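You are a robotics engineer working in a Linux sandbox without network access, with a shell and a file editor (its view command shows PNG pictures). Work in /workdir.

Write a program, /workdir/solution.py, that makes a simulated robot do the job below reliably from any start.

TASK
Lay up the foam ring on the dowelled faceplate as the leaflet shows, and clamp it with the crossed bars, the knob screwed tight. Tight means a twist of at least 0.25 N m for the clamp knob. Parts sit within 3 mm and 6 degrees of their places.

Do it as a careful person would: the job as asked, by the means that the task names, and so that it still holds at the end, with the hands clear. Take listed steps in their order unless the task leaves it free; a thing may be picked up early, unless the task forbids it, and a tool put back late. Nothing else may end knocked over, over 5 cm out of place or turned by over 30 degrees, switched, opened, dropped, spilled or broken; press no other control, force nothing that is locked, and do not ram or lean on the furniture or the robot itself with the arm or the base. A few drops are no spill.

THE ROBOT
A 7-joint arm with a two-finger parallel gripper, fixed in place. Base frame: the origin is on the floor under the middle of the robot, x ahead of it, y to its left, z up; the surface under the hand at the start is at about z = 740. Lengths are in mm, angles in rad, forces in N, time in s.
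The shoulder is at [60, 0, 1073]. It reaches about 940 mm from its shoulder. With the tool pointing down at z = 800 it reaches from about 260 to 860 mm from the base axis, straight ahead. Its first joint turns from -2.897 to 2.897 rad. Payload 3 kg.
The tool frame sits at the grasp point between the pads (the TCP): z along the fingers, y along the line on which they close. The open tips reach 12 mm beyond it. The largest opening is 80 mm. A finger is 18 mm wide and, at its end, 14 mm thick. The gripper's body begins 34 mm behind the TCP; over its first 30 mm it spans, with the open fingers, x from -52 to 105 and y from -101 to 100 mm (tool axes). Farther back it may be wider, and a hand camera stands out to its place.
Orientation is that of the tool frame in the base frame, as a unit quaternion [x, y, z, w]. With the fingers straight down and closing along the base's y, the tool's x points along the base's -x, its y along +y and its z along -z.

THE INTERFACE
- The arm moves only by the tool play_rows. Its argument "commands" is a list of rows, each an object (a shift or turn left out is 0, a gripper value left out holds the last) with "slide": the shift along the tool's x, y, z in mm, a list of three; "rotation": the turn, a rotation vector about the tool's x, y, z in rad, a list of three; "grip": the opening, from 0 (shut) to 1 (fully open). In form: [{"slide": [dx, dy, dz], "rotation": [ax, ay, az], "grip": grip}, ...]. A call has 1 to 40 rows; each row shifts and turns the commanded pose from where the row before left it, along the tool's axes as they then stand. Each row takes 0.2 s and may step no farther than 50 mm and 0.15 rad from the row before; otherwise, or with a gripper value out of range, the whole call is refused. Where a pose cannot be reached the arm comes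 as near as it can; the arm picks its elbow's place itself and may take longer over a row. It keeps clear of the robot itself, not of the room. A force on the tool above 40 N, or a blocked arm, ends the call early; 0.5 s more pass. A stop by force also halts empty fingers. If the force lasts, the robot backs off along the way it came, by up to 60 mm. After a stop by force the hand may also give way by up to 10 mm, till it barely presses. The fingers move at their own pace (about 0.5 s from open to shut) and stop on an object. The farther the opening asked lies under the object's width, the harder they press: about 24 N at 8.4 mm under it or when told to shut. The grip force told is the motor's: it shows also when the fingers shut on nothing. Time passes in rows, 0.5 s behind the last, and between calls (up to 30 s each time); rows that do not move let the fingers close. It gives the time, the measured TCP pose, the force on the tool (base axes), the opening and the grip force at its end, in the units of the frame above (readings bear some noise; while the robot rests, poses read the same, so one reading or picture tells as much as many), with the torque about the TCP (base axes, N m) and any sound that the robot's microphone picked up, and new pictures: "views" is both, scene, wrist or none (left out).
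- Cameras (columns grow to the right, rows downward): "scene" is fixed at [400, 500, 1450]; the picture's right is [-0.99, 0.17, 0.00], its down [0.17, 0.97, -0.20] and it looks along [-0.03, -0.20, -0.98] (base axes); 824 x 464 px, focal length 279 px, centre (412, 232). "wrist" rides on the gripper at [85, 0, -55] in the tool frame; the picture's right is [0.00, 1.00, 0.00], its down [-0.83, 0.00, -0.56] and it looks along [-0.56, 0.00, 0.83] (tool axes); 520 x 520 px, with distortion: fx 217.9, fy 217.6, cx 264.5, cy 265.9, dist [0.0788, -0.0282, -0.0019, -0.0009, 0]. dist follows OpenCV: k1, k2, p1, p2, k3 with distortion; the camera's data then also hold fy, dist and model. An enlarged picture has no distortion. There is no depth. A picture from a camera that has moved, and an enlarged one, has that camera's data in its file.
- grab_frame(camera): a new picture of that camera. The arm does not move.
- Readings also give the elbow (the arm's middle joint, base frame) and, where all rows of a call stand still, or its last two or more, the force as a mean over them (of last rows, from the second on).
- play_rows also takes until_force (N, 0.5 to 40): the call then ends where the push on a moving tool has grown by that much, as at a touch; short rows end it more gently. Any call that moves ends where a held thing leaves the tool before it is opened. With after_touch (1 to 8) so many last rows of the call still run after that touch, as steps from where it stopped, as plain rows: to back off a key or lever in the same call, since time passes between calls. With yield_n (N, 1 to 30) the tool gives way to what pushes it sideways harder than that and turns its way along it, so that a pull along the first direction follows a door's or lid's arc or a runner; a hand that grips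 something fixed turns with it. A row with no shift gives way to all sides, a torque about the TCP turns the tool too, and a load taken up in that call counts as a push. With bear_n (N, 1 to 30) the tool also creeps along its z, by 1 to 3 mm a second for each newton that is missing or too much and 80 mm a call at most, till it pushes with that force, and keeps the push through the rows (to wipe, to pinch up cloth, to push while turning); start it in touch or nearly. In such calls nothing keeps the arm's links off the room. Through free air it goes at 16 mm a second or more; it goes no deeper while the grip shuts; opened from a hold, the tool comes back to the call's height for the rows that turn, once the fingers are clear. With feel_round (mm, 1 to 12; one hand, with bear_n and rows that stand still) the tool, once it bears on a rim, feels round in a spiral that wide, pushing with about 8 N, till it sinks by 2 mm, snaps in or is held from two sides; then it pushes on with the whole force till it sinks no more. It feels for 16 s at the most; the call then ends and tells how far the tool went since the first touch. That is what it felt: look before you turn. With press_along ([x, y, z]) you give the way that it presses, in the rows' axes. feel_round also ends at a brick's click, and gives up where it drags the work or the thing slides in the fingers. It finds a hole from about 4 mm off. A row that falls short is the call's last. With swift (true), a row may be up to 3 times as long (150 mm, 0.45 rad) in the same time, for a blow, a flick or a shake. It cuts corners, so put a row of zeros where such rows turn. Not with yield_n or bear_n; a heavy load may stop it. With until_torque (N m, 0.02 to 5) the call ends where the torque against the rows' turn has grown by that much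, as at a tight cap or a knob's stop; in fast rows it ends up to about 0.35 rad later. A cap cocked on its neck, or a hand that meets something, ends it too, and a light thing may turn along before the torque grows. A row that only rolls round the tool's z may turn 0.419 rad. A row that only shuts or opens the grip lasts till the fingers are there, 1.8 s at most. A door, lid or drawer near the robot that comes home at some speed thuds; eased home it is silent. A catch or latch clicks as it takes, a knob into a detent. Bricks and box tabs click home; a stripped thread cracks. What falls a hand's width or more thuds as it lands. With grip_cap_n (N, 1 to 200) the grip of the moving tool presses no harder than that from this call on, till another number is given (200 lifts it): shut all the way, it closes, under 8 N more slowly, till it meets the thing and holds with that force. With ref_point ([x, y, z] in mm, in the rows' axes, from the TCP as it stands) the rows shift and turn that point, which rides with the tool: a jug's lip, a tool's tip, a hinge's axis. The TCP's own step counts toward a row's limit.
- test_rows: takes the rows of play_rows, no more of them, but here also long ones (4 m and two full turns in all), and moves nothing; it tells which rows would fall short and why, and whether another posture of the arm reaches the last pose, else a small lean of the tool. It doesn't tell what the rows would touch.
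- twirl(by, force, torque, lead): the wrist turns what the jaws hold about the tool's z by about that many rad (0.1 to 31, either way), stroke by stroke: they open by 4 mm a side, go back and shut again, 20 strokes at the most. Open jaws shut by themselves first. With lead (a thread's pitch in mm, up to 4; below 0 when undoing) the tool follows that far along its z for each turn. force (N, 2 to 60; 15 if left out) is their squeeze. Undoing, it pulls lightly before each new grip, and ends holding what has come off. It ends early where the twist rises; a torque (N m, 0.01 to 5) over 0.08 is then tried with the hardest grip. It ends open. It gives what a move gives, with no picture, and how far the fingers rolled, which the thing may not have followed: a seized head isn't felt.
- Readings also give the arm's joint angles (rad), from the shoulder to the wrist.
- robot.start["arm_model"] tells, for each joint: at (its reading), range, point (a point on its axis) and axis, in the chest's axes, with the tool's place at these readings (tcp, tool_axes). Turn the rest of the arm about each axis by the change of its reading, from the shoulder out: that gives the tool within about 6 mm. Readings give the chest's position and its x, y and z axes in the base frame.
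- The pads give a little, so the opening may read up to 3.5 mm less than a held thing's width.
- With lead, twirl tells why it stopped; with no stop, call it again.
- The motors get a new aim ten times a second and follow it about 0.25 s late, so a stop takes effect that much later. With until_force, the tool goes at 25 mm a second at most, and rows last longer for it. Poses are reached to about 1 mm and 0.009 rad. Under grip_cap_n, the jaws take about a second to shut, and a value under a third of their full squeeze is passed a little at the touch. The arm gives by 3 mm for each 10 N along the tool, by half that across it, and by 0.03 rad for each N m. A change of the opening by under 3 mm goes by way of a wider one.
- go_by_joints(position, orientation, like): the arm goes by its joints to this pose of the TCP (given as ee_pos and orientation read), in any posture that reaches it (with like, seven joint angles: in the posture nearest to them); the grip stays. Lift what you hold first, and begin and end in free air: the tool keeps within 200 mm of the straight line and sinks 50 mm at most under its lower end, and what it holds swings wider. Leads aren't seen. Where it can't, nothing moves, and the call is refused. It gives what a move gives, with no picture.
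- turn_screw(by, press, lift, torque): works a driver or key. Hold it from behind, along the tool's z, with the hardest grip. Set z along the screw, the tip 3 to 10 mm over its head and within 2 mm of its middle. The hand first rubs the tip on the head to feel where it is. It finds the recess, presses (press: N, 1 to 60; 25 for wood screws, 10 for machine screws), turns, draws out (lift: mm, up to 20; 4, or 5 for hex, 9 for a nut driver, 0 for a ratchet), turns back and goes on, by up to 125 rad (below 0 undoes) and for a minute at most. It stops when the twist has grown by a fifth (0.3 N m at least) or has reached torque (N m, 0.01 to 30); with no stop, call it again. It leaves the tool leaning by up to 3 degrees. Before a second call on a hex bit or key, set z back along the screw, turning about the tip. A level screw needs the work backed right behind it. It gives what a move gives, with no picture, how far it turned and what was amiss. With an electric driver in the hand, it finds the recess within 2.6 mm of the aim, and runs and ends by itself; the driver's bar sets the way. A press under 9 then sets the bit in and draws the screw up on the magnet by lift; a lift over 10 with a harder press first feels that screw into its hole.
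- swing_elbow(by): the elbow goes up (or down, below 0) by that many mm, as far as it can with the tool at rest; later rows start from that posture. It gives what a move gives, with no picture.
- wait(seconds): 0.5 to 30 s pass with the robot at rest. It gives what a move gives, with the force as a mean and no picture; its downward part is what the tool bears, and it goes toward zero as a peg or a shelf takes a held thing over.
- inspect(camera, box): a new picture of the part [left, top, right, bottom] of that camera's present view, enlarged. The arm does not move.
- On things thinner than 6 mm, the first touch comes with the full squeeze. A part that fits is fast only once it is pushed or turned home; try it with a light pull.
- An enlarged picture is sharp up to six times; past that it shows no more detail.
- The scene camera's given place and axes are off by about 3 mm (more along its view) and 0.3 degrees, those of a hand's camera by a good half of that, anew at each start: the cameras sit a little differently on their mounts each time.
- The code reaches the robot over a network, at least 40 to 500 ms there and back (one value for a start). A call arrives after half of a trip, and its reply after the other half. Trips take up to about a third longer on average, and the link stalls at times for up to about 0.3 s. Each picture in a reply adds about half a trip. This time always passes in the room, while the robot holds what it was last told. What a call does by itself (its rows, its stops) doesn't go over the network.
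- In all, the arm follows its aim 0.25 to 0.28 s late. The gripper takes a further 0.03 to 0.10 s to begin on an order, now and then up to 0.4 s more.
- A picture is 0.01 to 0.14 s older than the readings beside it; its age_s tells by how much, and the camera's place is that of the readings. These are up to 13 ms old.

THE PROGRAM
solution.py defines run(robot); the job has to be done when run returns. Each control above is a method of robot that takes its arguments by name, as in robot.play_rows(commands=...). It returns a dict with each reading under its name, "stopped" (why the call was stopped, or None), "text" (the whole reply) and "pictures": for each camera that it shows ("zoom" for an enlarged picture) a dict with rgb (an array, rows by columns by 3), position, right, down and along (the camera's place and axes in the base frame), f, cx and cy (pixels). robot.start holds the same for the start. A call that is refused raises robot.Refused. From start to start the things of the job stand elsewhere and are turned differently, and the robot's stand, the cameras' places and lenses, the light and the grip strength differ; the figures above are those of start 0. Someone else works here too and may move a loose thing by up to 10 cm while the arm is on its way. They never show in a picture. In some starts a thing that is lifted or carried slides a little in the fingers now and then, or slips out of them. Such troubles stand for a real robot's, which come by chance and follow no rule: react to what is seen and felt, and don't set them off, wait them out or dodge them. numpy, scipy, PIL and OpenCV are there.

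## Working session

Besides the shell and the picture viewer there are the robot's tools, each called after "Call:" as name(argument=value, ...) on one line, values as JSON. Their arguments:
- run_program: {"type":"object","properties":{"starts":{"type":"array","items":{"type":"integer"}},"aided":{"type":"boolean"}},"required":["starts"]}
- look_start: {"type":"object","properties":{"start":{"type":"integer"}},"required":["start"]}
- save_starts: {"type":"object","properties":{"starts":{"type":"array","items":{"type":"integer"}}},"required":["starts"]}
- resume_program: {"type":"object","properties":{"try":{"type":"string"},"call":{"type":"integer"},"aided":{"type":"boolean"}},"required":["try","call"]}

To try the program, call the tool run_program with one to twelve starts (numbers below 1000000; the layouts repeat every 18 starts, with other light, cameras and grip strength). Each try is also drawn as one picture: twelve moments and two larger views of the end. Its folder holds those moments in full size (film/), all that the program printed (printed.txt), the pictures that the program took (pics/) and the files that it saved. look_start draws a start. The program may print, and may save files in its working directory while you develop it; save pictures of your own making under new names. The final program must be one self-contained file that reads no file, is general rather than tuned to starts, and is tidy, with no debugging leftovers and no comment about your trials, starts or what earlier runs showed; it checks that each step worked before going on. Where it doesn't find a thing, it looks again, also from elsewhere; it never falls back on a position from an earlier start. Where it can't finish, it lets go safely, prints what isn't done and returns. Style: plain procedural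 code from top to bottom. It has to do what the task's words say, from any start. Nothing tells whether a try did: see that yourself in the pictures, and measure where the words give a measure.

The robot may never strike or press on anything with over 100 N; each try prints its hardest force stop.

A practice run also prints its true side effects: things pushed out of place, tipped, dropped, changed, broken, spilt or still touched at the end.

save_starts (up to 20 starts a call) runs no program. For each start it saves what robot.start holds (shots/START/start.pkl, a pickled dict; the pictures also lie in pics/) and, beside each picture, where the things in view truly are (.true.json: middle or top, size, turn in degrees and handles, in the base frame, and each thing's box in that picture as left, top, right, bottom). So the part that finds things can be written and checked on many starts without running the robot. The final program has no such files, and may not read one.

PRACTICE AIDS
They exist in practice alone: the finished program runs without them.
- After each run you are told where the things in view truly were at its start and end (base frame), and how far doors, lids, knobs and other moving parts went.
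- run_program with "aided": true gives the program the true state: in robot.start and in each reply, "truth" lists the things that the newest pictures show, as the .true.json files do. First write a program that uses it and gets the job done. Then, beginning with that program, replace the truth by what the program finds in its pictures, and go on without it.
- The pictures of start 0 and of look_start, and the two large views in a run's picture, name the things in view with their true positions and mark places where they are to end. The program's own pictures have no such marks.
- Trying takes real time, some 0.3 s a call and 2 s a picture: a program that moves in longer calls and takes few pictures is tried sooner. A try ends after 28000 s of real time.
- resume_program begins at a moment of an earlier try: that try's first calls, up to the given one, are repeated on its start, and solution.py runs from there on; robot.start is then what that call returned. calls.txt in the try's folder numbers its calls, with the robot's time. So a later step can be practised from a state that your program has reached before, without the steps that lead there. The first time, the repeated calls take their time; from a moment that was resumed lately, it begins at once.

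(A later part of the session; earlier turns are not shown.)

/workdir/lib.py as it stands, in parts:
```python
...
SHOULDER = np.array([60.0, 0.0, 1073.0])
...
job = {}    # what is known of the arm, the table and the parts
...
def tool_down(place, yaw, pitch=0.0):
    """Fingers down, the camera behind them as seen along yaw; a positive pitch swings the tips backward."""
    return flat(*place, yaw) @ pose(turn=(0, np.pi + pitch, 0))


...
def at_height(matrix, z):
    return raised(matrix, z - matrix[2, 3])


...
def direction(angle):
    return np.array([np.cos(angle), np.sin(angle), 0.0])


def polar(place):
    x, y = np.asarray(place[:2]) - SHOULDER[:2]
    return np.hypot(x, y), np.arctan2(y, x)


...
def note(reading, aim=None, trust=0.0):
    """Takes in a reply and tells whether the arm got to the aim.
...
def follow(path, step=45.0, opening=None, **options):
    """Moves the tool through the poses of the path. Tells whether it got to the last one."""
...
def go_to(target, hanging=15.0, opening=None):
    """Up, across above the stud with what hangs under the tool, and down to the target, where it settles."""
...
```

Call:
resume_program(try="051_start148", call=174)

```text
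start 148: the program ran to its end; ended at 353 s after 9 calls; force stops 0; side effects: none; picture: runs/052_start148/film.png
truly, at the start (base frame, mm): green foam segment middle [399.0, 451.0, 752.0], turned -3.0 degrees; green foam segment middle [650.0, 545.0, 752.0], turned 13.0 degrees; green foam segment middle [400.0, -94.0, 752.0], turned -179.0 degrees; green foam segment middle [590.0, 42.0, 752.0], turned 178.0 degrees; cream foam segment middle [417.0, 538.0, 752.0], turned 0.0 degrees; cream foam segment middle [656.0, 651.0, 752.0], turned -4.0 degrees; cream foam segment middle [392.0, 83.0, 752.0], turned 178.0 degrees; cream foam segment middle [589.0, -41.0, 752.0], turned 178.0 degrees; pink foam segment middle [455.0, 636.0, 752.0], turned 5.0 degrees; pink foam segment middle [585.0, 433.0, 752.0], turned 3.0 degrees; pink foam segment middle [415.0, -13.0, 752.0], turned -177.0 degrees; pink foam segment middle [595.0, -172.0, 752.0], turned -95.0 degrees; centre prop middle [661.0, 237.0, 777.0], turned -92.0 degrees; plain clamp bar middle [421.0, 726.0, 750.0], turned -166.0 degrees; blue clamp bar middle [425.0, -240.0, 750.0], turned 75.0 degrees; thick washer middle [712.0, 93.0, 745.0], turned -18.0 degrees
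truly, at the end (base frame, mm): green foam segment middle [416.0, 206.0, 774.0], turned 135.0 degrees; green foam segment middle [416.0, 314.0, 774.0], turned 45.0 degrees; green foam segment middle [524.0, 205.0, 774.0], turned -135.0 degrees; green foam segment middle [525.0, 314.0, 774.0], turned -45.0 degrees; cream foam segment middle [417.0, 538.0, 752.0], turned 0.0 degrees; cream foam segment middle [656.0, 651.0, 752.0], turned -4.0 degrees; cream foam segment middle [395.0, 260.0, 799.0], turned 90.0 degrees; cream foam segment middle [470.0, 334.0, 799.0], turned 0.0 degrees; pink foam segment middle [455.0, 636.0, 752.0], turned 5.0 degrees; pink foam segment middle [585.0, 433.0, 752.0], turned 3.0 degrees; pink foam segment middle [415.0, -13.0, 752.0], turned -177.0 degrees; pink foam segment middle [595.0, -172.0, 752.0], turned -95.0 degrees; centre prop middle [470.0, 261.0, 799.0], turned -48.0 degrees; plain clamp bar middle [421.0, 726.0, 750.0], turned -166.0 degrees; blue clamp bar middle [425.0, -240.0, 750.0], turned 75.0 degrees; thick washer middle [712.0, 93.0, 745.0], turned -18.0 degrees
start [451.5, 467.0, 925.4] [0.072, 0.997, 0.003, 0.0] [2.855, -1.299, -1.606, 1.885, -1.321, 1.45, 1.724] [375.8, -7.2, 1159.0] None
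turn -1.0172995713056538
True
dz [451.2, 466.6, 965.6] [0.072, 0.997, 0.003, 0.0] [2.85, -1.25, -1.548, 1.866, -1.258, 1.492, 1.71] [370.9, -7.2, 1174.2] None
True
dz [451.5, 465.9, 925.3] [0.072, 0.997, 0.003, 0.0] [2.854, -1.299, -1.604, 1.887, -1.321, 1.45, 1.724] [376.8, -7.9, 1154.4] None
False
goto [450.8, 467.0, 925.7] [0.063, 0.998, 0.003, 0.0] [2.855, -1.332, -1.585, 1.885, -1.347, 1.48, 1.714] [377.1, -9.2, 1146.3] None
t: 345.0
ee_pos: [450.8, 467.0, 925.7]
orientation: [0.063, 0.998, 0.003, 0.0]
force: [-0.1, 0.0, 0.2]
mean force: [0.09, -0.03, 0.03]
ft_torque: [0.0, -0.03, 0.02]
opening: 55.0
grip_force: 0.0
joint angles: [2.855, -1.332, -1.585, 1.885, -1.347, 1.48, 1.714]
elbow: [377.1, -9.2, 1146.3]
chest position: [0.1, 0.1, 1073.0]
chest axes: [[1.0, 0.0, 0.0], [0.0, 1.0, 0.0], [0.0, 0.0, 1.0]]
swing [450.8, 467.0, 925.7] [0.063, 0.998, 0.003, 0.0] [2.855, -1.312, -1.595, 1.885, -1.333, 1.464, 1.71] [377.6, -7.3, 1153.8] None
swing [450.8, 467.0, 925.7] [0.063, 0.998, 0.003, 0.0] [2.855, -1.312, -1.595, 1.885, -1.333, 1.464, 1.71] [377.6, -7.3, 1153.8] None
swing [450.8, 467.0, 925.7] [0.063, 0.998, 0.003, 0.0] [2.855, -1.312, -1.595, 1.885, -1.333, 1.464, 1.71] [377.6, -7.3, 1153.8] None
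False
goto [450.3, 467.3, 926.0] [0.058, 0.998, 0.002, 0.0] [2.857, -1.332, -1.583, 1.885, -1.347, 1.48, 1.705] [376.8, -6.7, 1147.8] None
```

```bash
cd /workdir; python3 - <<'E'
import glob,re
for f in sorted(glob.glob('runs/0[2-5]*/log.txt')):
    for l in open(f):
        if ' WAIT ' in l:
            a=re.findall(r'\[([^\]]*)\]',l)
            if len(a)>=4:
                q=[float(x) for x in a[3].split(',')]
                print(f[5:17],l[:12],a[1],q)
E
for d in runs/039_* runs/051_*; do echo -n "$(basename $d):$(grep -c wait $d/calls.txt) "; done
```

```text
021_start2/l    3    3.8  570.0, -176.6, 977.2 [-0.047, 0.394, -0.326, 1.758, 0.101, 1.511, -0.086]
021_start2/l    6   10.3  459.1, -155.6, 928.0 [0.028, -0.12, -0.408, 2.618, -0.082, 0.637, 1.306]
021_start2/l   21   45.1  715.6, 60.3, 1090.5 [0.253, 0.497, -0.22, 1.299, 0.096, 1.56, -0.052]
021_start2/l   24   56.4  284.7, -467.9, 1090.6 [-0.318, 0.024, -0.812, 1.962, 0.017, 1.36, -0.012]
021_start2/l   44   98.1  515.8, -147.9, 873.1 [0.016, 0.162, -0.321, 2.466, 0.134, 0.529, -1.206]
021_start2/l  114  213.1  503.1, -143.0, 998.6 [-0.222, -0.047, -0.089, 2.286, -0.009, 1.1, 0.01]
021_start2/l  117  219.2  226.7, -380.5, 1002.8 [-0.651, -0.223, -0.496, 2.442, -0.115, 1.101, 0.098]
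021_start2/l  238  456.4  661.2, 130.2, 808.7 [0.305, 0.595, -0.093, 1.96, 0.096, 0.59, 0.918]
021_start2/l  245  467.4  661.3, 127.2, 930.9 [0.323, 0.365, -0.12, 1.958, 0.061, 0.822, 0.937]
021_start2/l  247  471.2  660.0, 133.0, 808.2 [0.312, 0.595, -0.094, 1.96, 0.096, 0.59, 0.923]
021_start2/l  266  507.0  660.1, 128.0, 933.9 [0.356, 0.36, -0.155, 1.96, 0.075, 0.827, 0.932]
021_start2/l  286  540.5  520.4, -230.4, 888.3 [0.148, 0.239, -0.597, 2.346, 0.236, 0.606, -0.618]
021_start2/l  407  754.3  812.8, 164.4, 928.5 [0.222, 0.885, -0.012, 1.086, 0.012, 1.171, -2.161]
021_start2/l  444  825.3  105.3, -428.1, 802.1 [-0.688, 0.353, -0.656, 2.573, 0.672, 0.358, -3.611]
021_start2/l  447  836.0  115.5, -518.2, 798.2 [-0.747, 0.557, -0.649, 2.267, 0.695, 0.52, -0.459]
021_start2/l  454  846.6  116.0, -513.0, 932.3 [-0.436, 0.211, -1.025, 2.321, 0.271, 0.726, -0.175]
021_start2/l  469  881.4  106.3, -435.3, 801.6 [0.372, -0.756, -2.005, 2.478, -1.232, 0.723, -2.292]
021_start2/l  474  893.8  114.7, -514.2, 781.0 [0.951, -0.606, -2.499, 2.262, -0.777, 0.504, 0.548]
021_start3/l  228  418.2  317.2, 5.4, 936.1 [0.529, -0.66, -0.632, 2.944, -0.347, 1.044, -2.627]
021_start3/l  248  463.8  317.4, 2.7, 930.8 [0.342, -0.593, -0.431, 2.965, -0.204, 0.981, -2.738]
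021_start3/l  251  471.0  313.2, 4.1, 772.0 [0.557, 0.157, -0.429, 2.957, 0.534, 0.316, -3.288]
021_start3/l  373  692.0  380.9, -112.1, 800.0 [0.417, 0.164, -0.599, 2.864, 0.574, 0.166, -0.752]
021_start3/l  421  765.4  572.7, 379.1, 792.4 [0.773, 0.684, -0.14, 1.854, 0.148, 0.614, 0.805]
021_start3/l  443  798.9  368.0, 309.3, 936.3 [0.731, -0.115, 0.054, 2.604, 0.033, 0.635, -0.55]
021_start5/l   43  150.9  704.8, 210.4, 849.2 [0.339, 0.67, -0.026, 1.686, 0.023, 0.789, 0.311]
021_start5/l   90  301.4  361.5, 590.7, 972.4 [0.717, 0.621, 0.494, 1.477, -0.276, 1.321, 0.157]
021_start6/l   25   62.8  714.8, -87.1, 973.6 [-0.098, 0.557, -0.045, 1.492, 0.028, 1.293, -0.01]
021_start6/l   30   80.0  715.3, 55.2, 967.0 [0.044, 0.552, 0.052, 1.52, -0.035, 1.269, 0.012]
021_start6/l   66  176.4  861.9, 158.3, 804.7 [0.124, 1.192, 0.19, 0.911, -0.447, 0.909, -2.122]
021_start6/l   69  185.7  388.7, -374.0, 801.4 [-0.827, 0.38, -0.019, 2.388, 0.03, 0.379, -2.92]
021_start6/l   76  196.0  388.2, -368.0, 932.7 [-0.826, 0.049, -0.017, 2.409, 0.002, 0.682, -2.882]
021_start6/l  178  395.8  442.6, -233.9, 888.0 [-1.447, 0.021, 0.925, 2.686, 0.473, 0.251, -0.97]
021_start6/l  188  418.6  432.5, -139.6, 1000.9 [-1.079, -0.326, 0.703, 2.498, 0.22, 1.107, -0.171]
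021_start6/l  247  531.1  317.6, -434.9, 933.3 [-2.742, -1.211, 1.524, 2.253, 1.258, 1.384, -1.196]
021_start6/l  249  534.8  314.6, -427.1, 804.1 [-2.808, -1.299, 1.808, 2.269, 1.504, 1.22, -1.257]
021_start6/l  309  629.4  317.9, -431.6, 929.9 [-2.728, -1.208, 1.531, 2.267, 1.262, 1.367, -1.19]
021_start6/l  311  633.2  315.2, -430.7, 808.7 [-2.813, -1.286, 1.803, 2.264, 1.491, 1.211, -1.25]
021_start6/l  345  698.4  715.6, 62.2, 1093.0 [-2.26, -1.203, 1.443, 1.218, 1.161, 1.981, -0.525]
021_start6/l  354  725.4  426.3, -436.6, 971.1 [-2.855, -1.117, 1.599, 1.852, 1.018, 1.578, -0.648]
021_start6/l  359  740.5  355.6, -449.0, 968.2 [-2.857, -1.08, 1.564, 2.007, 1.016, 1.504, -0.726]
021_start6/l  411  869.0  443.4, -125.3, 969.9 [-2.103, 0.696, 1.836, 2.475, -0.677, 1.216, 0.548]
021_start6/l  416  882.2  245.4, -353.3, 970.4 [-2.829, 0.855, 1.815, 2.47, -0.794, 1.318, 0.632]
021_start7/l   47  114.1  340.5, 448.1, 932.7 [0.677, 0.148, 0.335, 2.281, -0.077, 0.723, 1.155]
021_start7/l   49  118.3  329.5, 451.3, 808.6 [0.752, 0.428, 0.255, 2.292, -0.248, 0.449, 1.299]
021_start7/l   51  123.4  337.7, 453.3, 770.7 [0.778, 0.534, 0.209, 2.246, -0.288, 0.387, 1.316]
021_start7/l   56  131.2  336.3, 452.4, 920.7 [0.677, 0.178, 0.344, 2.281, -0.087, 0.696, 1.171]
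021_start7/l   59  137.7  335.2, 438.4, 1004.5 [0.592, 0.099, 0.429, 2.098, -0.044, 1.15, 0.03]
021_start7/l   64  151.6  341.6, 452.6, 800.0 [0.728, 0.464, 0.258, 2.258, -0.265, 0.45, 1.292]
021_start7/l   69  160.5  338.1, 454.1, 763.6 [0.771, 0.555, 0.211, 2.239, -0.309, 0.368, 1.332]
021_start7/l   80  184.1  336.6, 452.6, 936.9 [0.654, 0.148, 0.368, 2.271, -0.079, 0.74, 1.161]
021_start7/l   82  188.2  343.2, 455.1, 803.1 [0.721, 0.464, 0.267, 2.248, -0.267, 0.461, 1.286]
021_start7/l   92  208.0  327.7, 437.8, 999.4 [0.625, 0.096, 0.405, 2.117, -0.042, 1.138, 0.035]
021_start7/l   97  223.7  339.2, 458.4, 803.0 [0.616, 0.483, 0.37, 2.246, -0.375, 0.464, -1.766]
021_start7/l  105  241.7  472.3, 192.0, 893.3 [0.169, 0.045, 0.265, 2.55, -0.023, 0.546, -0.199]
021_start7/l  114  260.6  334.7, 456.4, 921.2 [0.466, 0.206, 0.564, 2.267, -0.168, 0.712, -1.902]
021_start7/l  117  269.6  462.6, 183.6, 1003.7 [0.126, -0.126, 0.298, 2.358, 0.035, 1.103, -0.038]
021_start7/l  122  285.2  337.5, 455.0, 804.9 [0.621, 0.469, 0.367, 2.258, -0.361, 0.468, 1.304]
021_start7/l  127  293.7  332.9, 454.5, 761.3 [0.693, 0.572, 0.288, 2.234, -0.435, 0.387, 1.37]
021_start7/l  129  297.2  332.8, 450.9, 802.8 [0.639, 0.461, 0.351, 2.278, -0.37, 0.454, 1.319]
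021_start7/l  134  312.7  348.6, 454.1, 803.5 [0.464, 0.518, 0.496, 2.227, -0.497, 0.506, -1.625]
021_start7/l  138  318.9  342.2, 452.5, 785.6 [0.494, 0.552, 0.464, 2.232, -0.536, 0.469, -1.59]
021_start7/l  167  372.7  548.0, 69.6, 808.6 [0.276, 0.353, -0.119, 2.412, 0.12, 0.375, -3.112]
021_start7/l  170  384.1  548.5, 70.3, 800.8 [0.403, 0.384, -0.227, 2.4, 0.216, 0.375, -0.031]
021_start7/l  177  396.0  543.4, 67.6, 934.6 [0.443, 0.035, -0.305, 2.421, 0.023, 0.688, 0.099]
021_start7/l  179  400.4  548.6, 75.7, 803.1 [0.419, 0.38, -0.232, 2.398, 0.243, 0.384, -0.044]
021_start7/l  193  435.7  545.5, 69.9, 809.4 [0.403, 0.354, -0.23, 2.416, 0.209, 0.387, -3.17]
021_start7/l  196  447.1  545.5, 72.3, 801.5 [0.534, 0.393, -0.337, 2.405, 0.344, 0.382, -0.119]
021_start7/l  203  459.0  545.7, 69.0, 932.2 [0.609, 0.051, -0.468, 2.412, 0.042, 0.689, 0.091]
021_start7/l  216  480.6  488.2, 205.5, 917.8 [0.792, 0.038, -0.344, 2.471, 0.017, 0.637, -0.487]
021_start7/l  226  500.5  361.1, 323.6, 893.6 [1.058, 0.01, -0.236, 2.595, 0.005, 0.531, 0.03]
021_start7/l  229  507.9  586.6, 554.4, 796.8 [0.993, 1.072, -0.283, 1.138, 0.298, 0.963, 0.848]
021_start7/l  231  512.5  584.5, 553.6, 774.2 [0.988, 1.107, -0.272, 1.131, 0.3, 0.934, 0.848]
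021_start7/l  243  542.6  361.7, -117.6, 807.6 [0.665, 0.117, -0.887, 2.918, 0.52, 0.175, -0.632]
021_start7/l  247  548.8  364.4, -112.7, 784.3 [0.407, 0.234, -0.529, 2.852, 0.894, 0.147, -0.899]
021_start7/l  276  605.4  595.7, 552.6, 808.3 [1.353, 1.37, -1.08, 1.054, 1.143, 1.251, 0.693]
021_start7/l  283  617.2  596.0, 557.2, 932.8 [1.344, 1.227, -1.164, 0.99, 1.056, 1.447, 0.738]
021_start7/l  285  621.4  591.2, 550.5, 803.2 [1.368, 1.393, -1.11, 1.059, 1.169, 1.276, 0.691]
021_start7/l  295  642.8  514.1, 475.4, 999.2 [1.606, 0.902, -1.187, 1.438, 0.759, 1.541, -0.41]
021_start7/l  300  656.4  597.6, 555.0, 806.8 [1.316, 1.37, -1.047, 0.998, 1.094, 1.264, 0.721]
021_start7/l  307  668.4  593.4, 553.0, 934.3 [1.361, 1.194, -1.138, 1.044, 1.026, 1.421, 0.719]
021_start7/l  340  743.2  345.2, 299.6, 892.6 [2.536, 0.443, -1.627, 2.634, 0.752, 0.681, -0.791]
021_start7/l  343  751.0  577.1, 589.2, 802.8 [1.276, 1.354, -0.922, 0.901, 0.969, 1.232, 0.56]
021_start7/l  355  776.6  515.6, 477.6, 997.9 [1.557, 0.845, -1.089, 1.428, 0.679, 1.508, -0.38]
021_start7/l  358  785.8  578.6, 590.7, 806.4 [1.264, 1.36, -0.925, 0.876, 0.969, 1.248, 0.546]
021_start7/l  387  835.5  486.5, 323.3, 928.5 [1.672, 0.752, -1.175, 1.888, 0.571, 1.405, -0.543]
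021_start7/l  399  868.6  488.2, 698.9, 931.1 [1.306, 1.016, -0.464, 0.993, 0.274, 1.0, -2.562]
021_start7/l  468 1006.2  339.4, 538.5, 803.8 [2.091, 1.089, -1.107, 1.897, 1.189, 1.019, 0.428]
021_start7/l  478 1024.8  337.1, 258.9, 882.3 [2.583, 0.55, -1.679, 2.721, 0.913, 0.721, -1.459]
021_start7/l  491 1044.0  335.0, 256.4, 915.3 [2.731, 0.627, -1.855, 2.731, 0.862, 0.82, -1.442]
021_start7/l  495 1053.2  319.0, 2.9, 806.2 [1.763, 0.55, -1.445, 2.901, 1.037, 0.757, -0.6]
021_start7/l  500 1062.3  333.7, -2.2, 761.7 [1.384, 0.614, -1.079, 2.796, 1.237, 0.717, -0.644]
021_start7/l  515 1089.9  347.3, 218.8, 919.4 [2.738, 0.677, -1.855, 2.77, 0.62, 0.771, -1.78]
021_start7/l  518 1096.9  550.8, 438.3, 800.0 [1.386, 0.909, -0.745, 1.721, 0.794, 0.84, -2.327]
021_start7/l  523 1106.1  553.3, 438.1, 762.1 [1.344, 0.984, -0.7, 1.679, 0.841, 0.808, -2.351]
021_start7/l  526 1112.6  550.6, 440.7, 934.2 [1.491, 0.707, -0.911, 1.724, 0.642, 1.038, -2.248]
021_start7/l  528 1118.0  498.9, 290.1, 893.3 [1.735, 0.531, -1.15, 2.258, 0.721, 0.794, -1.845]
021_start7/l  531 1124.8  551.3, 437.6, 800.6 [1.375, 0.904, -0.738, 1.719, 0.792, 0.843, -2.332]
021_start7/l  543 1152.7  508.7, 438.2, 997.8 [1.676, 0.815, -1.21, 1.606, 0.705, 1.463, -0.421]
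021_start7/l  546 1161.8  553.8, 434.4, 808.8 [1.616, 1.18, -1.119, 1.688, 1.192, 1.11, 0.661]
021_start7/l  551 1170.4  551.0, 440.5, 761.3 [1.585, 1.251, -1.054, 1.642, 1.244, 1.059, 0.663]
021_start7/l  562 1194.8  547.8, 443.2, 935.3 [1.468, 0.675, -0.862, 1.733, 0.585, 1.012, -2.204]
021_start7/l  569 1209.4  552.2, 440.6, 824.8 [1.356, 0.84, -0.714, 1.728, 0.698, 0.848, -2.271]
021_start7/l  571 1213.2  549.1, 439.4, 926.3 [1.445, 0.672, -0.836, 1.745, 0.578, 0.99, -2.208]
021_start7/l  578 1231.9  555.0, 439.3, 801.1 [1.332, 0.883, -0.686, 1.71, 0.73, 0.82, -2.269]
021_start7/l  582 1238.3  550.4, 437.4, 786.9 [1.316, 0.894, -0.66, 1.719, 0.74, 0.796, -2.279]
021_start7/l  629 1325.5  564.3, -139.2, 808.3 [0.733, 0.71, -0.942, 2.234, 0.97, 0.691, -1.276]
021_start7/l  667 1402.4  310.8, 774.8, 930.7 [1.67, 1.063, -0.635, 1.005, 0.206, 1.018, -2.058]
021_start7/l  669 1406.5  307.7, 782.2, 799.5 [1.616, 1.318, -0.604, 0.859, 0.251, 0.913, -1.997]
021_start7/l  677 1425.8  407.7, 254.9, 1003.1 [2.492, 0.459, -1.92, 2.372, 0.435, 1.189, -0.353]
021_start7/l  680 1432.7  265.9, 626.0, 997.0 [1.95, 0.771, -0.977, 1.443, 0.579, 1.463, -0.323]
021_start7/l  685 1445.6  300.4, 781.2, 803.5 [1.644, 1.286, -0.607, 0.918, 0.251, 0.883, -1.993]
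021_start7/l  702 1487.0  308.7, 758.0, 927.7 [1.557, 1.049, -0.553, 0.927, 0.401, 1.201, -2.257]
021_start7/l  705 1493.8  299.4, 759.9, 765.6 [1.527, 1.3, -0.489, 0.873, 0.435, 0.991, -2.238]
021_start7/l  709 1500.0  301.0, 755.9, 832.9 [1.555, 1.141, -0.494, 0.997, 0.4, 1.028, -2.255]
021_start7/l  711 1503.8  303.0, 759.5, 923.3 [1.564, 1.045, -0.541, 0.946, 0.391, 1.18, -2.257]
021_start7/l  714 1513.7  359.3, 452.5, 978.1 [1.883, 0.705, -1.117, 1.714, 0.496, 1.639, -0.372]
024_start5/l  128  286.0  393.8, 173.7, 884.1 [1.04, -0.155, -0.614, 2.81, 0.072, 0.45, -1.628]
024_start6/l   43   94.3  862.3, 159.8, 804.1 [0.126, 1.194, 0.188, 0.915, -0.445, 0.902, -2.117]
024_start6/l   51  111.0  467.0, -65.8, 884.1 [-0.075, 0.056, -0.094, 2.512, 0.054, 0.824, 0.065]
024_start7/l  331  636.9  476.5, 319.1, 881.7 [1.079, 0.26, -0.415, 2.306, 0.171, 0.613, -1.817]
025_start10/   31   66.9  410.8, 722.8, 985.1 [1.072, 0.995, 0.155, 0.771, -0.234, 1.323, 1.023]
025_start10/   35   71.4  410.7, 722.2, 1038.3 [1.11, 1.087, 0.117, 0.464, -0.201, 1.525, 0.993]
025_start10/   71  147.1  431.3, 274.8, 983.9 [-1.581, 0.222, 2.222, 2.466, -0.243, 0.822, -0.278]
025_start10/   88  200.8  115.1, 654.3, 952.8 [-1.285, -0.368, 2.857, 2.101, 1.093, 0.12, -3.649]
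025_start10/  120  331.7  115.8, 652.7, 950.9 [-1.279, -0.37, 2.854, 2.105, 1.103, 0.113, -3.63]
025_start10/  147  421.6  94.4, 655.6, 935.5 [-1.265, -0.398, 2.859, 2.101, 0.963, 0.141, -3.656]
025_start11/   31   71.1  628.7, -197.0, 983.9 [0.278, 0.318, -0.654, 1.958, 0.236, 0.949, -0.759]
025_start11/   70  151.2  363.2, -381.3, 983.4 [-0.719, -0.061, -0.178, 2.386, -0.019, 0.817, -1.079]
025_start11/   83  185.4  881.8, 98.1, 847.7 [-0.113, 1.183, 0.463, 0.894, -0.511, 0.953, -2.96]
025_start11/   85  188.8  881.8, 98.1, 847.7 [-0.113, 1.183, 0.463, 0.894, -0.511, 0.953, -2.96]
025_start11/   88  192.4  882.1, 98.0, 922.3 [-0.122, 1.08, 0.485, 0.894, -0.485, 1.058, -2.972]
025_start11/   90  201.2  717.2, 84.1, 999.2 [0.087, 0.538, 0.052, 1.459, -0.024, 1.342, 0.01]
025_start12/   31   71.9  413.9, -648.6, 986.3 [-0.677, 0.773, -0.586, 1.262, 0.422, 1.227, 0.85]
025_start12/   70  157.7  25.5, -479.6, 984.1 [-1.318, -0.087, -0.323, 2.41, -0.049, 0.81, -1.716]
025_start9/l   21   58.3  715.9, 69.7, 1084.5 [-0.049, 0.506, 0.211, 1.299, -0.094, 1.555, 0.052]
025_start9/l   32   81.7  639.6, 470.9, 981.7 [0.485, 0.747, 0.295, 1.22, -0.215, 1.203, 0.723]
025_start9/l   71  176.0  321.6, 418.9, 983.8 [0.623, -0.049, 0.387, 2.367, 0.028, 0.817, 0.318]
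026_start13/   23   62.1  333.3, 744.4, 857.2 [1.094, 1.03, 0.234, 1.058, -0.332, 1.0, 0.923]
026_start13/   26   66.6  334.5, 744.7, 836.7 [1.103, 1.068, 0.22, 1.037, -0.335, 0.983, 0.948]
026_start13/   34   78.2  334.4, 743.8, 985.7 [1.105, 0.89, 0.239, 0.97, -0.291, 1.223, 0.906]
026_start13/   73  168.7  412.5, 279.4, 984.5 [0.668, -0.169, 0.002, 2.505, -0.005, 0.808, -0.726]
026_start13/  117  253.5  631.3, 68.8, 933.8 [0.314, 0.262, -0.202, 2.11, 0.087, 0.777, -1.119]
026_start13/  139  302.5  534.3, 345.0, 933.4 [0.588, 0.286, 0.042, 2.068, -0.017, 0.787, -0.501]
026_start13/  161  349.3  492.8, 372.2, 933.5 [0.583, 0.248, 0.131, 2.128, -0.058, 0.77, -0.749]
026_start15/   32   72.4  497.6, 302.6, 985.3 [0.997, 0.063, -0.396, 2.236, 0.037, 0.845, -0.169]
026_start15/  121  304.4  464.2, 158.6, 980.0 [0.787, -0.225, -0.417, 2.557, -0.129, 0.796, -0.419]
026_start15/  134  340.5  464.6, 155.8, 868.1 [0.607, 0.065, -0.234, 2.621, 0.035, 0.461, -1.499]
026_start15/  167  394.1  335.5, 446.6, 931.0 [1.021, 0.133, -0.003, 2.297, 0.005, 0.712, 1.1]
026_start15/  189  441.6  341.4, 370.4, 933.9 [0.991, -0.024, -0.07, 2.498, 0.0, 0.67, 0.279]
026_start15/  211  492.3  345.2, 304.3, 932.5 [1.037, -0.14, -0.168, 2.63, -0.394, 0.705, -0.038]
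026_start16/   32   68.0  654.5, -74.3, 983.9 [-0.178, 0.244, 0.058, 1.981, -0.023, 0.918, -0.471]
026_start16/   86  192.0  483.5, -133.7, 985.8 [0.044, -0.199, -0.351, 2.52, -0.086, 0.812, -0.812]
026_start9/l   32   79.7  580.6, 401.9, 983.2 [0.253, 0.452, 0.463, 1.73, -0.23, 1.011, -0.03]
026_start9/l   92  223.1  519.9, 354.1, 984.3 [-0.049, 0.257, 0.737, 2.051, -0.222, 0.909, -0.309]
026_start9/l  136  312.9  314.6, 379.7, 934.2 [-0.059, -0.093, 1.049, 2.522, 0.131, 0.672, -0.223]
026_start9/l  158  364.2  347.0, 343.3, 932.0 [-0.155, -0.127, 1.045, 2.548, 0.176, 0.675, -0.667]
026_start9/l  180  422.4  499.3, 422.8, 934.3 [-0.143, 0.595, 1.004, 1.941, -0.623, 0.955, -1.522]
027_start16/   21   48.7  313.2, -365.1, 1088.6 [-0.606, -0.216, -0.339, 2.217, -0.063, 1.332, 0.047]
028_start10/  138  219.3  534.5, 201.9, 934.0 [0.251, 0.105, 0.15, 2.328, -0.021, 0.71, -0.086]
028_start10/  248  374.1  685.7, 12.5, 934.4 [0.169, 0.393, -0.161, 1.909, 0.086, 0.846, -1.187]
028_start10/  395  593.5  87.0, 781.1, 929.1 [1.342, 0.976, 0.358, 0.97, -0.309, 1.239, -0.002]
028_start10/  436  660.7  829.6, 142.7, 928.0 [-0.003, 0.981, 0.347, 0.962, -0.302, 1.239, -2.765]
028_start10/  478  745.4  532.1, 560.9, 920.6 [0.756, 0.74, 0.155, 1.37, -0.12, 1.04, 0.476]
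028_start10/  518  828.9  615.0, 458.7, 937.5 [0.464, 0.688, 0.295, 1.44, -0.211, 1.045, -0.562]
028_start12/   21   51.9  -79.6, -480.3, 1088.1 [-0.862, -0.07, -0.972, 2.037, -0.051, 1.34, 0.038]
028_start12/  144  258.9  664.2, -500.2, 934.7 [-0.518, 0.988, -0.333, 0.927, 0.293, 1.265, 0.389]
028_start12/  250  438.7  736.1, -381.5, 933.9 [-0.45, 0.738, -0.052, 1.405, -0.18, 0.761, -2.211]
028_start12/  366  642.9  745.0, -414.4, 928.7 [-0.429, 1.002, -0.18, 0.908, 0.052, 1.176, -2.133]
028_start12/  409  723.9  -163.1, -389.9, 929.6 [-0.724, -0.295, -1.4, 2.536, -0.454, 0.705, -2.053]
028_start12/  452  820.0  395.3, -583.2, 919.4 [-1.086, 0.539, 0.042, 1.707, -0.03, 0.894, -2.904]
028_start12/  497  914.9  246.1, -616.0, 938.9 [-1.162, 0.436, -0.127, 1.822, 0.07, 0.894, -1.962]
028_start17/  150  273.2  499.9, 113.8, 933.4 [0.494, -0.054, -0.241, 2.531, -0.026, 0.665, -0.14]
028_start17/  267  476.0  568.1, 92.1, 932.7 [0.644, 0.12, -0.463, 2.328, 0.082, 0.703, -0.796]
028_start17/  369  659.4  47.3, 697.7, 928.8 [1.321, 0.627, 0.326, 1.573, -0.227, 0.976, -0.272]
028_start17/  411  739.9  839.1, -4.8, 929.8 [0.124, 0.934, -0.229, 1.019, 0.195, 1.199, -0.763]
028_start17/  453  831.6  406.8, 676.9, 919.8 [1.166, 0.843, -0.105, 1.189, 0.093, 1.107, 1.178]
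028_start17/  496  938.0  656.4, 362.6, 936.9 [0.703, 0.599, -0.19, 1.574, 0.126, 0.976, 0.382]
028_start17/  528 1020.4  201.3, 612.6, 1092.6 [1.34, 0.374, 0.005, 1.471, -0.003, 1.499, 0.005]
028_start4/l  143  230.0  391.3, 73.2, 935.4 [0.686, -0.454, -0.539, 2.876, -0.358, 0.698, -2.648]
028_start4/l  259  429.3  554.6, 419.4, 934.5 [1.401, 0.607, -0.805, 1.791, 0.527, 0.967, 0.201]
028_start4/l  374  606.8  380.8, 715.6, 929.2 [1.107, 0.956, 0.077, 0.96, -0.066, 1.22, -2.215]
028_start4/l  416  680.2  436.2, -201.8, 929.9 [0.464, -0.209, -0.988, 2.618, -0.288, 0.658, -1.595]
028_start4/l  459  762.7  711.6, 90.2, 918.1 [0.476, 0.534, -0.38, 1.768, 0.243, 0.888, 0.03]
028_start4/l  504  845.0  634.2, 168.5, 939.6 [0.387, 0.307, -0.106, 2.021, 0.044, 0.813, -1.772]
029_start10/  510  810.8  619.5, 459.5, 831.6 [0.489, 0.853, 0.257, 1.436, -0.258, 0.881, -0.435]
029_start10/  520  823.1  613.8, 458.2, 937.5 [0.443, 0.689, 0.325, 1.445, -0.234, 1.047, -0.578]
030_start1/l   31   68.0  571.0, 542.4, 935.9 [0.749, 0.764, 0.093, 1.281, -0.065, 1.1, -0.445]
030_start1/l  109  536.9  660.9, -2.4, 797.1 [0.035, 0.756, -0.284, 1.801, 1.171, 1.237, 0.609]
030_start1/l  289 1949.8  675.4, 216.8, 1085.3 [0.574, 0.483, -0.314, 1.346, 0.136, 1.538, -0.084]
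030_start1/l  292 1976.2  460.5, 529.7, 965.5 [0.974, 0.579, -0.065, 1.478, 0.038, 1.288, -0.017]
030_start1/l  295 1985.1  264.8, 629.3, 965.8 [1.213, 0.565, 0.056, 1.499, -0.033, 1.274, 0.016]
030_start1/l  300 2008.8  114.5, 662.9, 967.3 [1.37, 0.583, 0.152, 1.475, -0.084, 1.292, 0.051]
030_start1/l  303 2031.3  699.9, 177.6, 966.6 [0.536, 0.6, -0.342, 1.48, 0.192, 1.297, -0.11]
030_start1/l  306 2056.3  662.0, -0.9, 795.2 [0.106, 0.768, -0.363, 1.817, 1.253, 1.253, 0.599]
030_start1/l  309 2060.4  660.9, -0.7, 921.1 [0.169, 0.51, -0.445, 1.895, 1.134, 1.328, 0.761]
030_start1/l  311 2067.4  648.0, -1.7, 998.3 [0.403, 0.332, -0.45, 1.819, 0.143, 1.227, -0.091]
030_start10/   31   64.2  614.3, 458.6, 937.9 [0.552, 0.672, 0.183, 1.447, -0.138, 1.035, 0.126]
030_start10/   78  157.6  432.2, 165.4, 936.3 [-0.209, -0.236, 0.656, 2.676, 0.23, 0.667, 0.272]
030_start12/   36   88.8  197.4, -613.6, 938.4 [-0.553, 0.578, -0.892, 1.874, 0.55, 0.948, -0.12]
030_start12/   90  205.9  -204.0, -621.6, 937.3 [-1.274, 0.723, -0.86, 1.653, 0.613, 1.058, -2.248]
030_start12/  109  321.3  305.1, -609.7, 974.8 [1.176, -0.871, -2.04, 1.48, -0.71, 1.457, 0.394]
030_start4/l   31   64.7  635.7, 169.0, 935.0 [0.278, 0.319, 0.009, 2.011, -0.007, 0.813, 1.754]
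030_start4/l   52  104.6  635.8, 169.8, 938.1 [0.3, 0.314, -0.014, 2.012, 0.002, 0.813, 1.47]
032_start1/l   31   70.4  570.4, 541.7, 936.6 [0.632, 0.771, 0.262, 1.293, -0.211, 1.098, -0.424]
032_start1/l   65  171.6  676.8, 217.0, 1093.2 [0.34, 0.469, 0.0, 1.323, -0.005, 1.552, 0.0]
032_start1/l   93  237.3  663.1, 0.0, 938.0 [0.192, 0.328, -0.202, 1.998, 0.087, 0.824, -0.019]
032_start15/   31   71.7  643.4, 169.6, 936.4 [0.958, 0.435, -0.721, 1.977, 0.379, 0.859, -0.037]
032_start15/   52  112.3  643.0, 171.9, 939.2 [1.051, 0.476, -0.826, 1.958, 0.445, 0.902, 0.07]
032_start15/   74  170.1  656.7, 508.0, 934.2 [1.105, 1.138, -0.745, 0.831, 0.37, 1.358, 1.592]
032_start2/l   31   69.0  644.5, -352.0, 937.0 [-0.089, 0.621, -0.548, 1.63, 0.37, 1.002, 0.504]
032_start2/l   52  112.2  642.6, -351.7, 936.8 [-0.059, 0.621, -0.579, 1.646, 0.393, 0.991, 0.424]
032_start7/l   23   67.1  587.3, 171.9, 827.8 [0.267, 0.422, 0.045, 2.203, -0.026, 0.518, -1.035]
032_start7/l   41  103.5  580.7, 151.9, 938.6 [0.143, 0.164, 0.141, 2.236, -0.035, 0.738, -1.429]
032_start7/l   62  149.5  581.2, 150.6, 934.3 [0.141, 0.173, 0.141, 2.236, -0.044, 0.73, -1.068]
032_start7/l   75  184.0  577.1, 151.2, 808.5 [0.106, 0.443, 0.162, 2.248, -0.154, 0.463, -1.182]
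033_start109  320  501.8  -84.0, 801.0, 801.1 [1.656, 1.223, 0.178, 0.846, -0.171, 0.967, -0.105]
033_start111   23   60.7  607.4, 491.2, 854.3 [0.745, 0.834, -0.019, 1.377, 0.019, 0.927, 0.782]
033_start111   59  117.5  494.5, 119.4, 939.5 [0.431, -0.08, -0.164, 2.546, -0.023, 0.67, -2.536]
033_start111   78  145.1  485.2, 587.0, 804.5 [0.852, 0.895, 0.119, 1.412, -0.122, 0.846, 0.993]
033_start111   86  155.7  476.6, 581.6, 934.2 [0.843, 0.66, 0.138, 1.468, -0.098, 1.021, 0.988]
033_start111  165  311.3  426.6, 651.0, 926.9 [1.131, 0.782, -0.105, 1.274, 0.082, 1.087, 0.368]
033_start111  332  593.7  532.3, -60.6, 933.8 [0.087, 0.005, -0.215, 2.457, -0.003, 0.686, -0.23]
033_start111  450  796.1  580.4, 271.0, 932.5 [0.471, 0.286, 0.009, 2.07, 0.005, 0.782, -0.054]
033_start114   21   47.9  219.4, -466.4, 1087.4 [-0.613, -0.07, -0.616, 2.058, -0.035, 1.342, 0.03]
033_start114   31   68.0  541.8, -301.7, 987.6 [-0.302, 0.162, -0.264, 2.093, 0.047, 0.897, -1.651]
033_start114  215  392.4  265.0, -234.1, 794.4 [1.096, -0.251, -2.236, 2.876, -1.096, 0.218, 0.176]
033_start116  425  852.1  379.9, 305.9, 964.8 [-0.133, -0.089, 0.894, 2.396, 0.075, 1.005, -0.061]
033_start116  428  860.7  379.2, 576.1, 965.4 [0.456, 0.721, 0.81, 1.496, -0.487, 1.354, 0.278]
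033_start116  435  889.8  399.6, -219.7, 969.1 [-0.834, -0.176, 0.26, 2.513, 0.047, 1.002, -0.037]
034_start108    7  291.3  318.6, 160.9, 806.3 [-0.972, -0.442, 1.822, 2.852, 1.0, 0.529, 0.667]
034_start108   23  338.1  519.0, 163.4, 803.4 [-0.393, 0.466, 0.653, 2.389, -0.845, 0.466, 0.19]
034_start108   25  342.1  524.0, 157.9, 806.4 [-0.365, 0.449, 0.625, 2.382, -0.883, 0.48, 0.23]
035_start114    3  285.4  312.9, -151.0, 944.1 [0.014, -0.55, -0.555, 2.866, -0.44, 1.004, 1.407]
035_start114   67  460.4  581.8, -148.7, 803.2 [0.501, 0.614, -0.716, 2.217, 0.883, 0.529, -2.464]
035_start114   98  541.1  590.5, -146.0, 805.9 [0.548, 0.637, -0.75, 2.21, 0.991, 0.513, -2.541]
036_start0/l   83  186.4  302.5, -194.3, 794.8 [1.271, -0.244, -2.224, 2.878, -1.075, 0.229, -1.377]
036_start0/l  118  272.2  323.2, 357.0, 923.9 [2.443, 1.646, -1.747, 2.457, 1.553, 1.805, -3.644]
036_start0/l  520 1155.8  531.9, -246.7, 969.3 [-2.211, 1.401, 1.456, 2.606, -2.852, 0.843, -0.346]
036_start13/  489  980.3  111.7, 655.5, 970.1 [0.119, 1.306, 1.401, 2.19, -2.85, 0.75, 0.326]
036_start6/l  382  736.6  751.7, 123.3, 905.1 [0.319, 0.616, -0.328, 1.923, -1.045, -0.262, 1.063]
036_start6/l  413  798.2  768.1, 126.1, 913.3 [0.234, 0.613, -0.103, 2.018, -0.192, -0.316, 0.209]
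036_start6/l  415  801.7  750.9, 123.4, 906.9 [0.222, 0.571, -0.087, 2.066, -0.204, -0.251, 0.213]
036_start6/l  442  853.1  724.3, 98.3, 969.4 [1.548, 1.724, -1.482, 2.159, 2.845, 0.806, -2.55]
036_start6/l  457  899.8  774.2, 220.4, 946.8 [0.25, 0.571, 0.094, 1.855, -2.754, 0.75, -0.295]
036_start6/l  462  908.7  738.4, 214.2, 913.2 [0.243, 0.539, 0.084, 1.892, -2.656, 0.536, -0.38]
036_start6/l  464  912.2  720.1, 213.5, 906.3 [0.25, 0.517, 0.07, 1.911, -2.574, 0.438, -0.443]
036_start6/l  543 1073.8  81.2, -411.9, 780.4 [-0.152, -1.344, -2.096, 2.726, -2.859, 0.866, -1.663]
036_start6/l  588 1183.8  132.6, -521.1, 969.4 [-0.056, -1.497, -1.702, 2.625, -2.85, 0.843, -0.431]
037_start116   51  130.5  611.4, -259.3, 939.7 [-0.171, 1.283, -0.504, 0.48, 0.005, 2.342, -2.143]
038_start118   30   67.0  411.6, 728.5, 983.7 [1.162, 1.101, -0.045, 0.574, -0.066, 1.412, 1.101]
038_start118   53  106.6  315.0, 653.4, 809.8 [1.157, 0.806, 0.049, 1.559, -0.045, 0.777, 0.48]
038_start118  169  273.6  147.4, 542.4, 934.9 [1.007, 0.206, 0.408, 2.206, -0.122, 0.752, 0.787]
038_start118  302  459.9  29.1, 611.3, 929.0 [1.278, 0.384, 0.363, 1.965, -0.18, 0.824, -0.553]
038_start121   21   48.7  337.7, 749.6, 849.3 [1.016, 1.1, 0.387, 0.99, -0.49, 1.04, 0.948]
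038_start121   75  129.4  245.5, 657.0, 934.0 [0.806, 0.637, 0.593, 1.634, -0.414, 0.997, 0.75]
038_start121  147  277.0  360.0, 455.1, 892.2 [-0.07, 0.541, 1.068, 2.194, -0.681, 0.799, -1.702]
038_start121  251  429.4  14.3, 786.5, 804.1 [1.264, 1.323, 0.799, 0.864, -0.838, 1.208, -2.217]
038_start121  279  470.9  315.4, 591.9, 928.5 [0.665, 0.515, 0.555, 1.824, -0.337, 0.895, 0.815]
038_start123  137  333.2  354.4, 319.4, 890.4 [-0.326, 0.002, 1.152, 2.62, -0.016, 0.517, 0.051]
038_start124  116  241.4  239.0, -251.1, 811.5 [0.911, -0.049, -1.962, 2.985, -0.326, 0.141, 0.075]
038_start125  238  409.9  354.1, 299.5, 890.3 [0.911, -0.035, -0.119, 2.667, -0.017, 0.506, -0.773]
038_start125  338  576.0  837.4, -8.1, 799.2 [0.152, 1.138, -0.283, 1.002, 0.295, 1.04, -0.792]
038_start125  366  623.0  409.7, 673.6, 918.0 [1.185, 0.843, -0.141, 1.196, 0.117, 1.108, 0.777]
038_start125  390  662.9  660.0, 362.0, 807.5 [0.717, 0.819, -0.206, 1.564, 0.209, 0.773, 0.51]
042_start127  115  223.7  583.2, 396.2, 803.4 [0.911, 0.726, -0.283, 1.77, 0.291, 0.688, -0.297]
043_start129  158  259.1  334.3, 132.5, 800.1 [0.784, 0.07, -0.271, 2.993, 0.204, 0.08, -3.218]
043_start129  167  274.4  295.0, 290.3, 890.0 [0.635, -0.159, 0.274, 2.808, 0.089, 0.489, -1.03]
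043_start129  223  353.8  364.8, 226.7, 915.6 [0.723, -0.213, -0.089, 2.775, -0.045, 0.588, -2.443]
044_start129   53  110.7  498.4, 117.9, 932.1 [0.321, -0.052, -0.059, 2.538, 0.003, 0.653, -2.567]
044_start129  179  359.1  442.6, 652.3, 934.3 [0.901, 0.819, 0.209, 1.208, -0.166, 1.129, 0.59]
044_start132   23   62.9  547.1, -310.5, 855.1 [-0.346, 0.421, -0.22, 2.122, 0.166, 0.611, -1.758]
044_start132   26   67.5  545.8, -309.8, 836.1 [-0.349, 0.459, -0.213, 2.122, 0.168, 0.572, -1.765]
044_start132   28   71.9  545.8, -308.8, 816.3 [-0.36, 0.503, -0.197, 2.112, 0.182, 0.546, -1.773]
044_start132   51  115.7  854.4, 159.7, 800.5 [0.138, 1.189, 0.18, 0.922, -0.464, 0.939, -1.955]
045_start133   23   59.5  582.8, 230.3, 847.8 [0.433, 0.414, -0.017, 2.145, 0.005, 0.583, 0.031]
046_start120  369  555.5  245.1, -616.8, 838.4 [-1.0, 0.625, -0.298, 1.841, 0.278, 0.712, -2.021]
047_start121   56  108.0  98.5, 725.7, 923.0 [1.227, 0.749, 0.393, 1.401, -0.305, 1.054, 0.883]
047_start121  110  204.4  555.9, 502.2, 807.7 [0.583, 0.843, 0.251, 1.527, -0.26, 0.805, 0.702]
048_start114   30   59.5  540.9, -301.0, 988.3 [-0.272, 0.159, -0.295, 2.098, 0.058, 0.897, -0.431]
048_start114   53   98.8  739.2, 155.0, 929.6 [0.089, 0.606, 0.164, 1.578, -0.113, 0.969, -2.101]
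048_start121   23   56.4  334.2, 743.6, 855.8 [1.093, 1.026, 0.23, 1.066, -0.323, 0.991, 0.901]
048_start123   23   53.8  591.0, 351.6, 847.2 [0.318, 0.588, 0.284, 1.871, -0.239, 0.717, 0.801]
048_start123   26   57.9  589.8, 349.6, 826.4 [0.321, 0.625, 0.274, 1.874, -0.255, 0.681, 0.953]
049_start10/   45  105.3  403.2, 753.3, 833.6 [0.7, 1.196, 0.703, 1.143, -0.969, 0.682, -2.684]
050_start7/l   93  187.2  357.1, -114.2, 801.0 [-0.318, 0.082, -0.035, 2.955, 0.058, 0.103, -0.305]
050_start7/l  142  322.4  358.3, 316.9, 887.0 [0.768, 0.012, 0.049, 2.616, -0.016, 0.51, 0.044]
039_start126:0 039_start127:3 039_start128:1 039_start129:3 039_start130:1 039_start131:1 039_start132:0 039_start133:0 039_start134:0 039_start135:0 039_start136:0 039_start137:0 051_start138:1 051_start139:2 051_start140:0 051_start141:1 051_start142:1 051_start143:1 051_start144:0 051_start145:0 051_start146:1 051_start147:0 051_start148:13 051_start149:0 
```

```bash
cd /workdir; cp lib.py solution.py; cat >> solution.py <<'E'

def run(robot):
    np.set_printoptions(precision=2, suppress=True, linewidth=200)
    def show(tag, r):
        print(tag, r['t'], r['ee_pos'], r['orientation'], r['joint angles'], r['elbow'], r['stopped'])
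    job.update(robot=robot, table=740.0)
    note(robot.start); show('start', robot.start)
    print(follow([at_height(job['aim'], 1110)])); show('up', job['reading'])
    az = polar(job['aim'][:3, 3])[1]
    home = tool_down((*(SHOULDER + 450 * direction(az))[:2], 1110), az)
    try:
        r = robot.go_by_joints(position=home[:3, 3].tolist(), orientation=Rotation.from_matrix(home[:3, :3]).as_quat().tolist(), like=[az, -0.2, 0, 2.2, 0, 1.1, 0.0])
        note(r); show('joints', r); print(r['text'][:600])
    except robot.Refused as e:
        print('refused', e)
    for target in (tool_down((417, 538, 930), 0.9), tool_down((392, 83, 900), 0.9), tool_down((470, 260, 930), 2.9), tool_down((380, -50, 900), -0.9), tool_down((417, 538, 930), 0.9)):
        print(go_to(target)); show('goto', job['reading'])
E
```

```text
(no output)
```

Call:
resume_program(try="051_start148", call=174)

```text
start 148: the program ran to its end; ended at 376 s after 9 calls; force stops 0; side effects: none; picture: runs/053_start148/film.png
truly, at the start (base frame, mm): green foam segment middle [399.0, 451.0, 752.0], turned -3.0 degrees; green foam segment middle [650.0, 545.0, 752.0], turned 13.0 degrees; green foam segment middle [400.0, -94.0, 752.0], turned -179.0 degrees; green foam segment middle [590.0, 42.0, 752.0], turned 178.0 degrees; cream foam segment middle [417.0, 538.0, 752.0], turned 0.0 degrees; cream foam segment middle [656.0, 651.0, 752.0], turned -4.0 degrees; cream foam segment middle [392.0, 83.0, 752.0], turned 178.0 degrees; cream foam segment middle [589.0, -41.0, 752.0], turned 178.0 degrees; pink foam segment middle [455.0, 636.0, 752.0], turned 5.0 degrees; pink foam segment middle [585.0, 433.0, 752.0], turned 3.0 degrees; pink foam segment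 middle [415.0, -13.0, 752.0], turned -177.0 degrees; pink foam segment middle [595.0, -172.0, 752.0], turned -95.0 degrees; centre prop middle [661.0, 237.0, 777.0], turned -92.0 degrees; plain clamp bar middle [421.0, 726.0, 750.0], turned -166.0 degrees; blue clamp bar middle [425.0, -240.0, 750.0], turned 75.0 degrees; thick washer middle [712.0, 93.0, 745.0], turned -18.0 degrees
truly, at the end (base frame, mm): green foam segment middle [416.0, 206.0, 774.0], turned 135.0 degrees; green foam segment middle [416.0, 314.0, 774.0], turned 45.0 degrees; green foam segment middle [524.0, 205.0, 774.0], turned -135.0 degrees; green foam segment middle [525.0, 314.0, 774.0], turned -45.0 degrees; cream foam segment middle [417.0, 538.0, 752.0], turned 0.0 degrees; cream foam segment middle [656.0, 651.0, 752.0], turned -4.0 degrees; cream foam segment middle [395.0, 260.0, 799.0], turned 90.0 degrees; cream foam segment middle [470.0, 334.0, 799.0], turned 0.0 degrees; pink foam segment middle [455.0, 636.0, 752.0], turned 5.0 degrees; pink foam segment middle [585.0, 433.0, 752.0], turned 3.0 degrees; pink foam segment middle [415.0, -13.0, 752.0], turned -177.0 degrees; pink foam segment middle [595.0, -172.0, 752.0], turned -95.0 degrees; centre prop middle [470.0, 261.0, 799.0], turned -48.0 degrees; plain clamp bar middle [421.0, 726.0, 750.0], turned -166.0 degrees; blue clamp bar middle [425.0, -240.0, 750.0], turned 75.0 degrees; thick washer middle [712.0, 93.0, 745.0], turned -18.0 degrees
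start 339.2 [451.5, 467.0, 925.4] [0.072, 0.997, 0.003, 0.0] [2.855, -1.299, -1.606, 1.885, -1.321, 1.45, 1.724] [375.8, -7.2, 1159.0] None
True
up 341.9 [450.8, 466.6, 1109.8] [0.072, 0.997, 0.003, 0.0] [2.855, -0.981, -1.447, 1.696, -0.97, 1.597, 1.6] [330.1, 4.5, 1257.6] None
joints 347.1 [348.6, 344.7, 1110.7] [-0.421, 0.907, 0.002, 0.002] [0.846, -0.328, 0.024, 2.32, 0.01, 1.147, -0.002] [43.8, -15.9, 1397.4] None
t: 347.1
ee_pos: [348.6, 344.7, 1110.7]
orientation: [-0.421, 0.907, 0.002, 0.002]
force: [-0.2, 0.4, -0.3]
ft_torque: [-0.02, 0.0, 0.01]
opening: 55.0
grip_force: 0.1
joint angles: [0.846, -0.328, 0.024, 2.32, 0.01, 1.147, -0.002]
elbow: [43.8, -15.9, 1397.4]
chest position: [0.1, 0.1, 1073.0]
chest axes: [[1.0, 0.0, 0.0], [0.0, 1.0, 0.0], [0.0, 0.0, 1.0]]
True
goto 350.6 [416.5, 536.9, 929.2] [-0.436, 0.9, 0.0, -0.003] [0.897, 0.45, 0.096, 1.824, -0.052, 0.874, 0.115] [185.6, 170.1, 1322.5] None
True
goto 354.9 [393.0, 81.7, 899.0] [-0.438, 0.899, -0.002, 0.002] [0.478, -0.284, -0.276, 2.902, -0.161, 0.515, -0.552] [57.5, -25.4, 1398.7] None
True
goto 361.1 [471.0, 259.3, 929.0] [0.992, -0.123, 0.0, 0.001] [0.845, 0.042, -0.281, 2.429, 0.016, 0.674, -2.344] [137.5, 53.0, 1383.8] None
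True
goto 369.3 [381.6, -50.6, 899.9] [0.434, 0.901, -0.002, 0.0] [0.003, -0.337, -0.192, 2.951, -0.134, 0.527, 0.836] [31.3, -14.7, 1396.9] None
True
goto 375.6 [417.3, 538.7, 932.1] [-0.435, 0.9, 0.003, 0.002] [0.766, 0.457, 0.241, 1.824, -0.136, 0.871, 0.169] [198.1, 160.5, 1322.2] None
```

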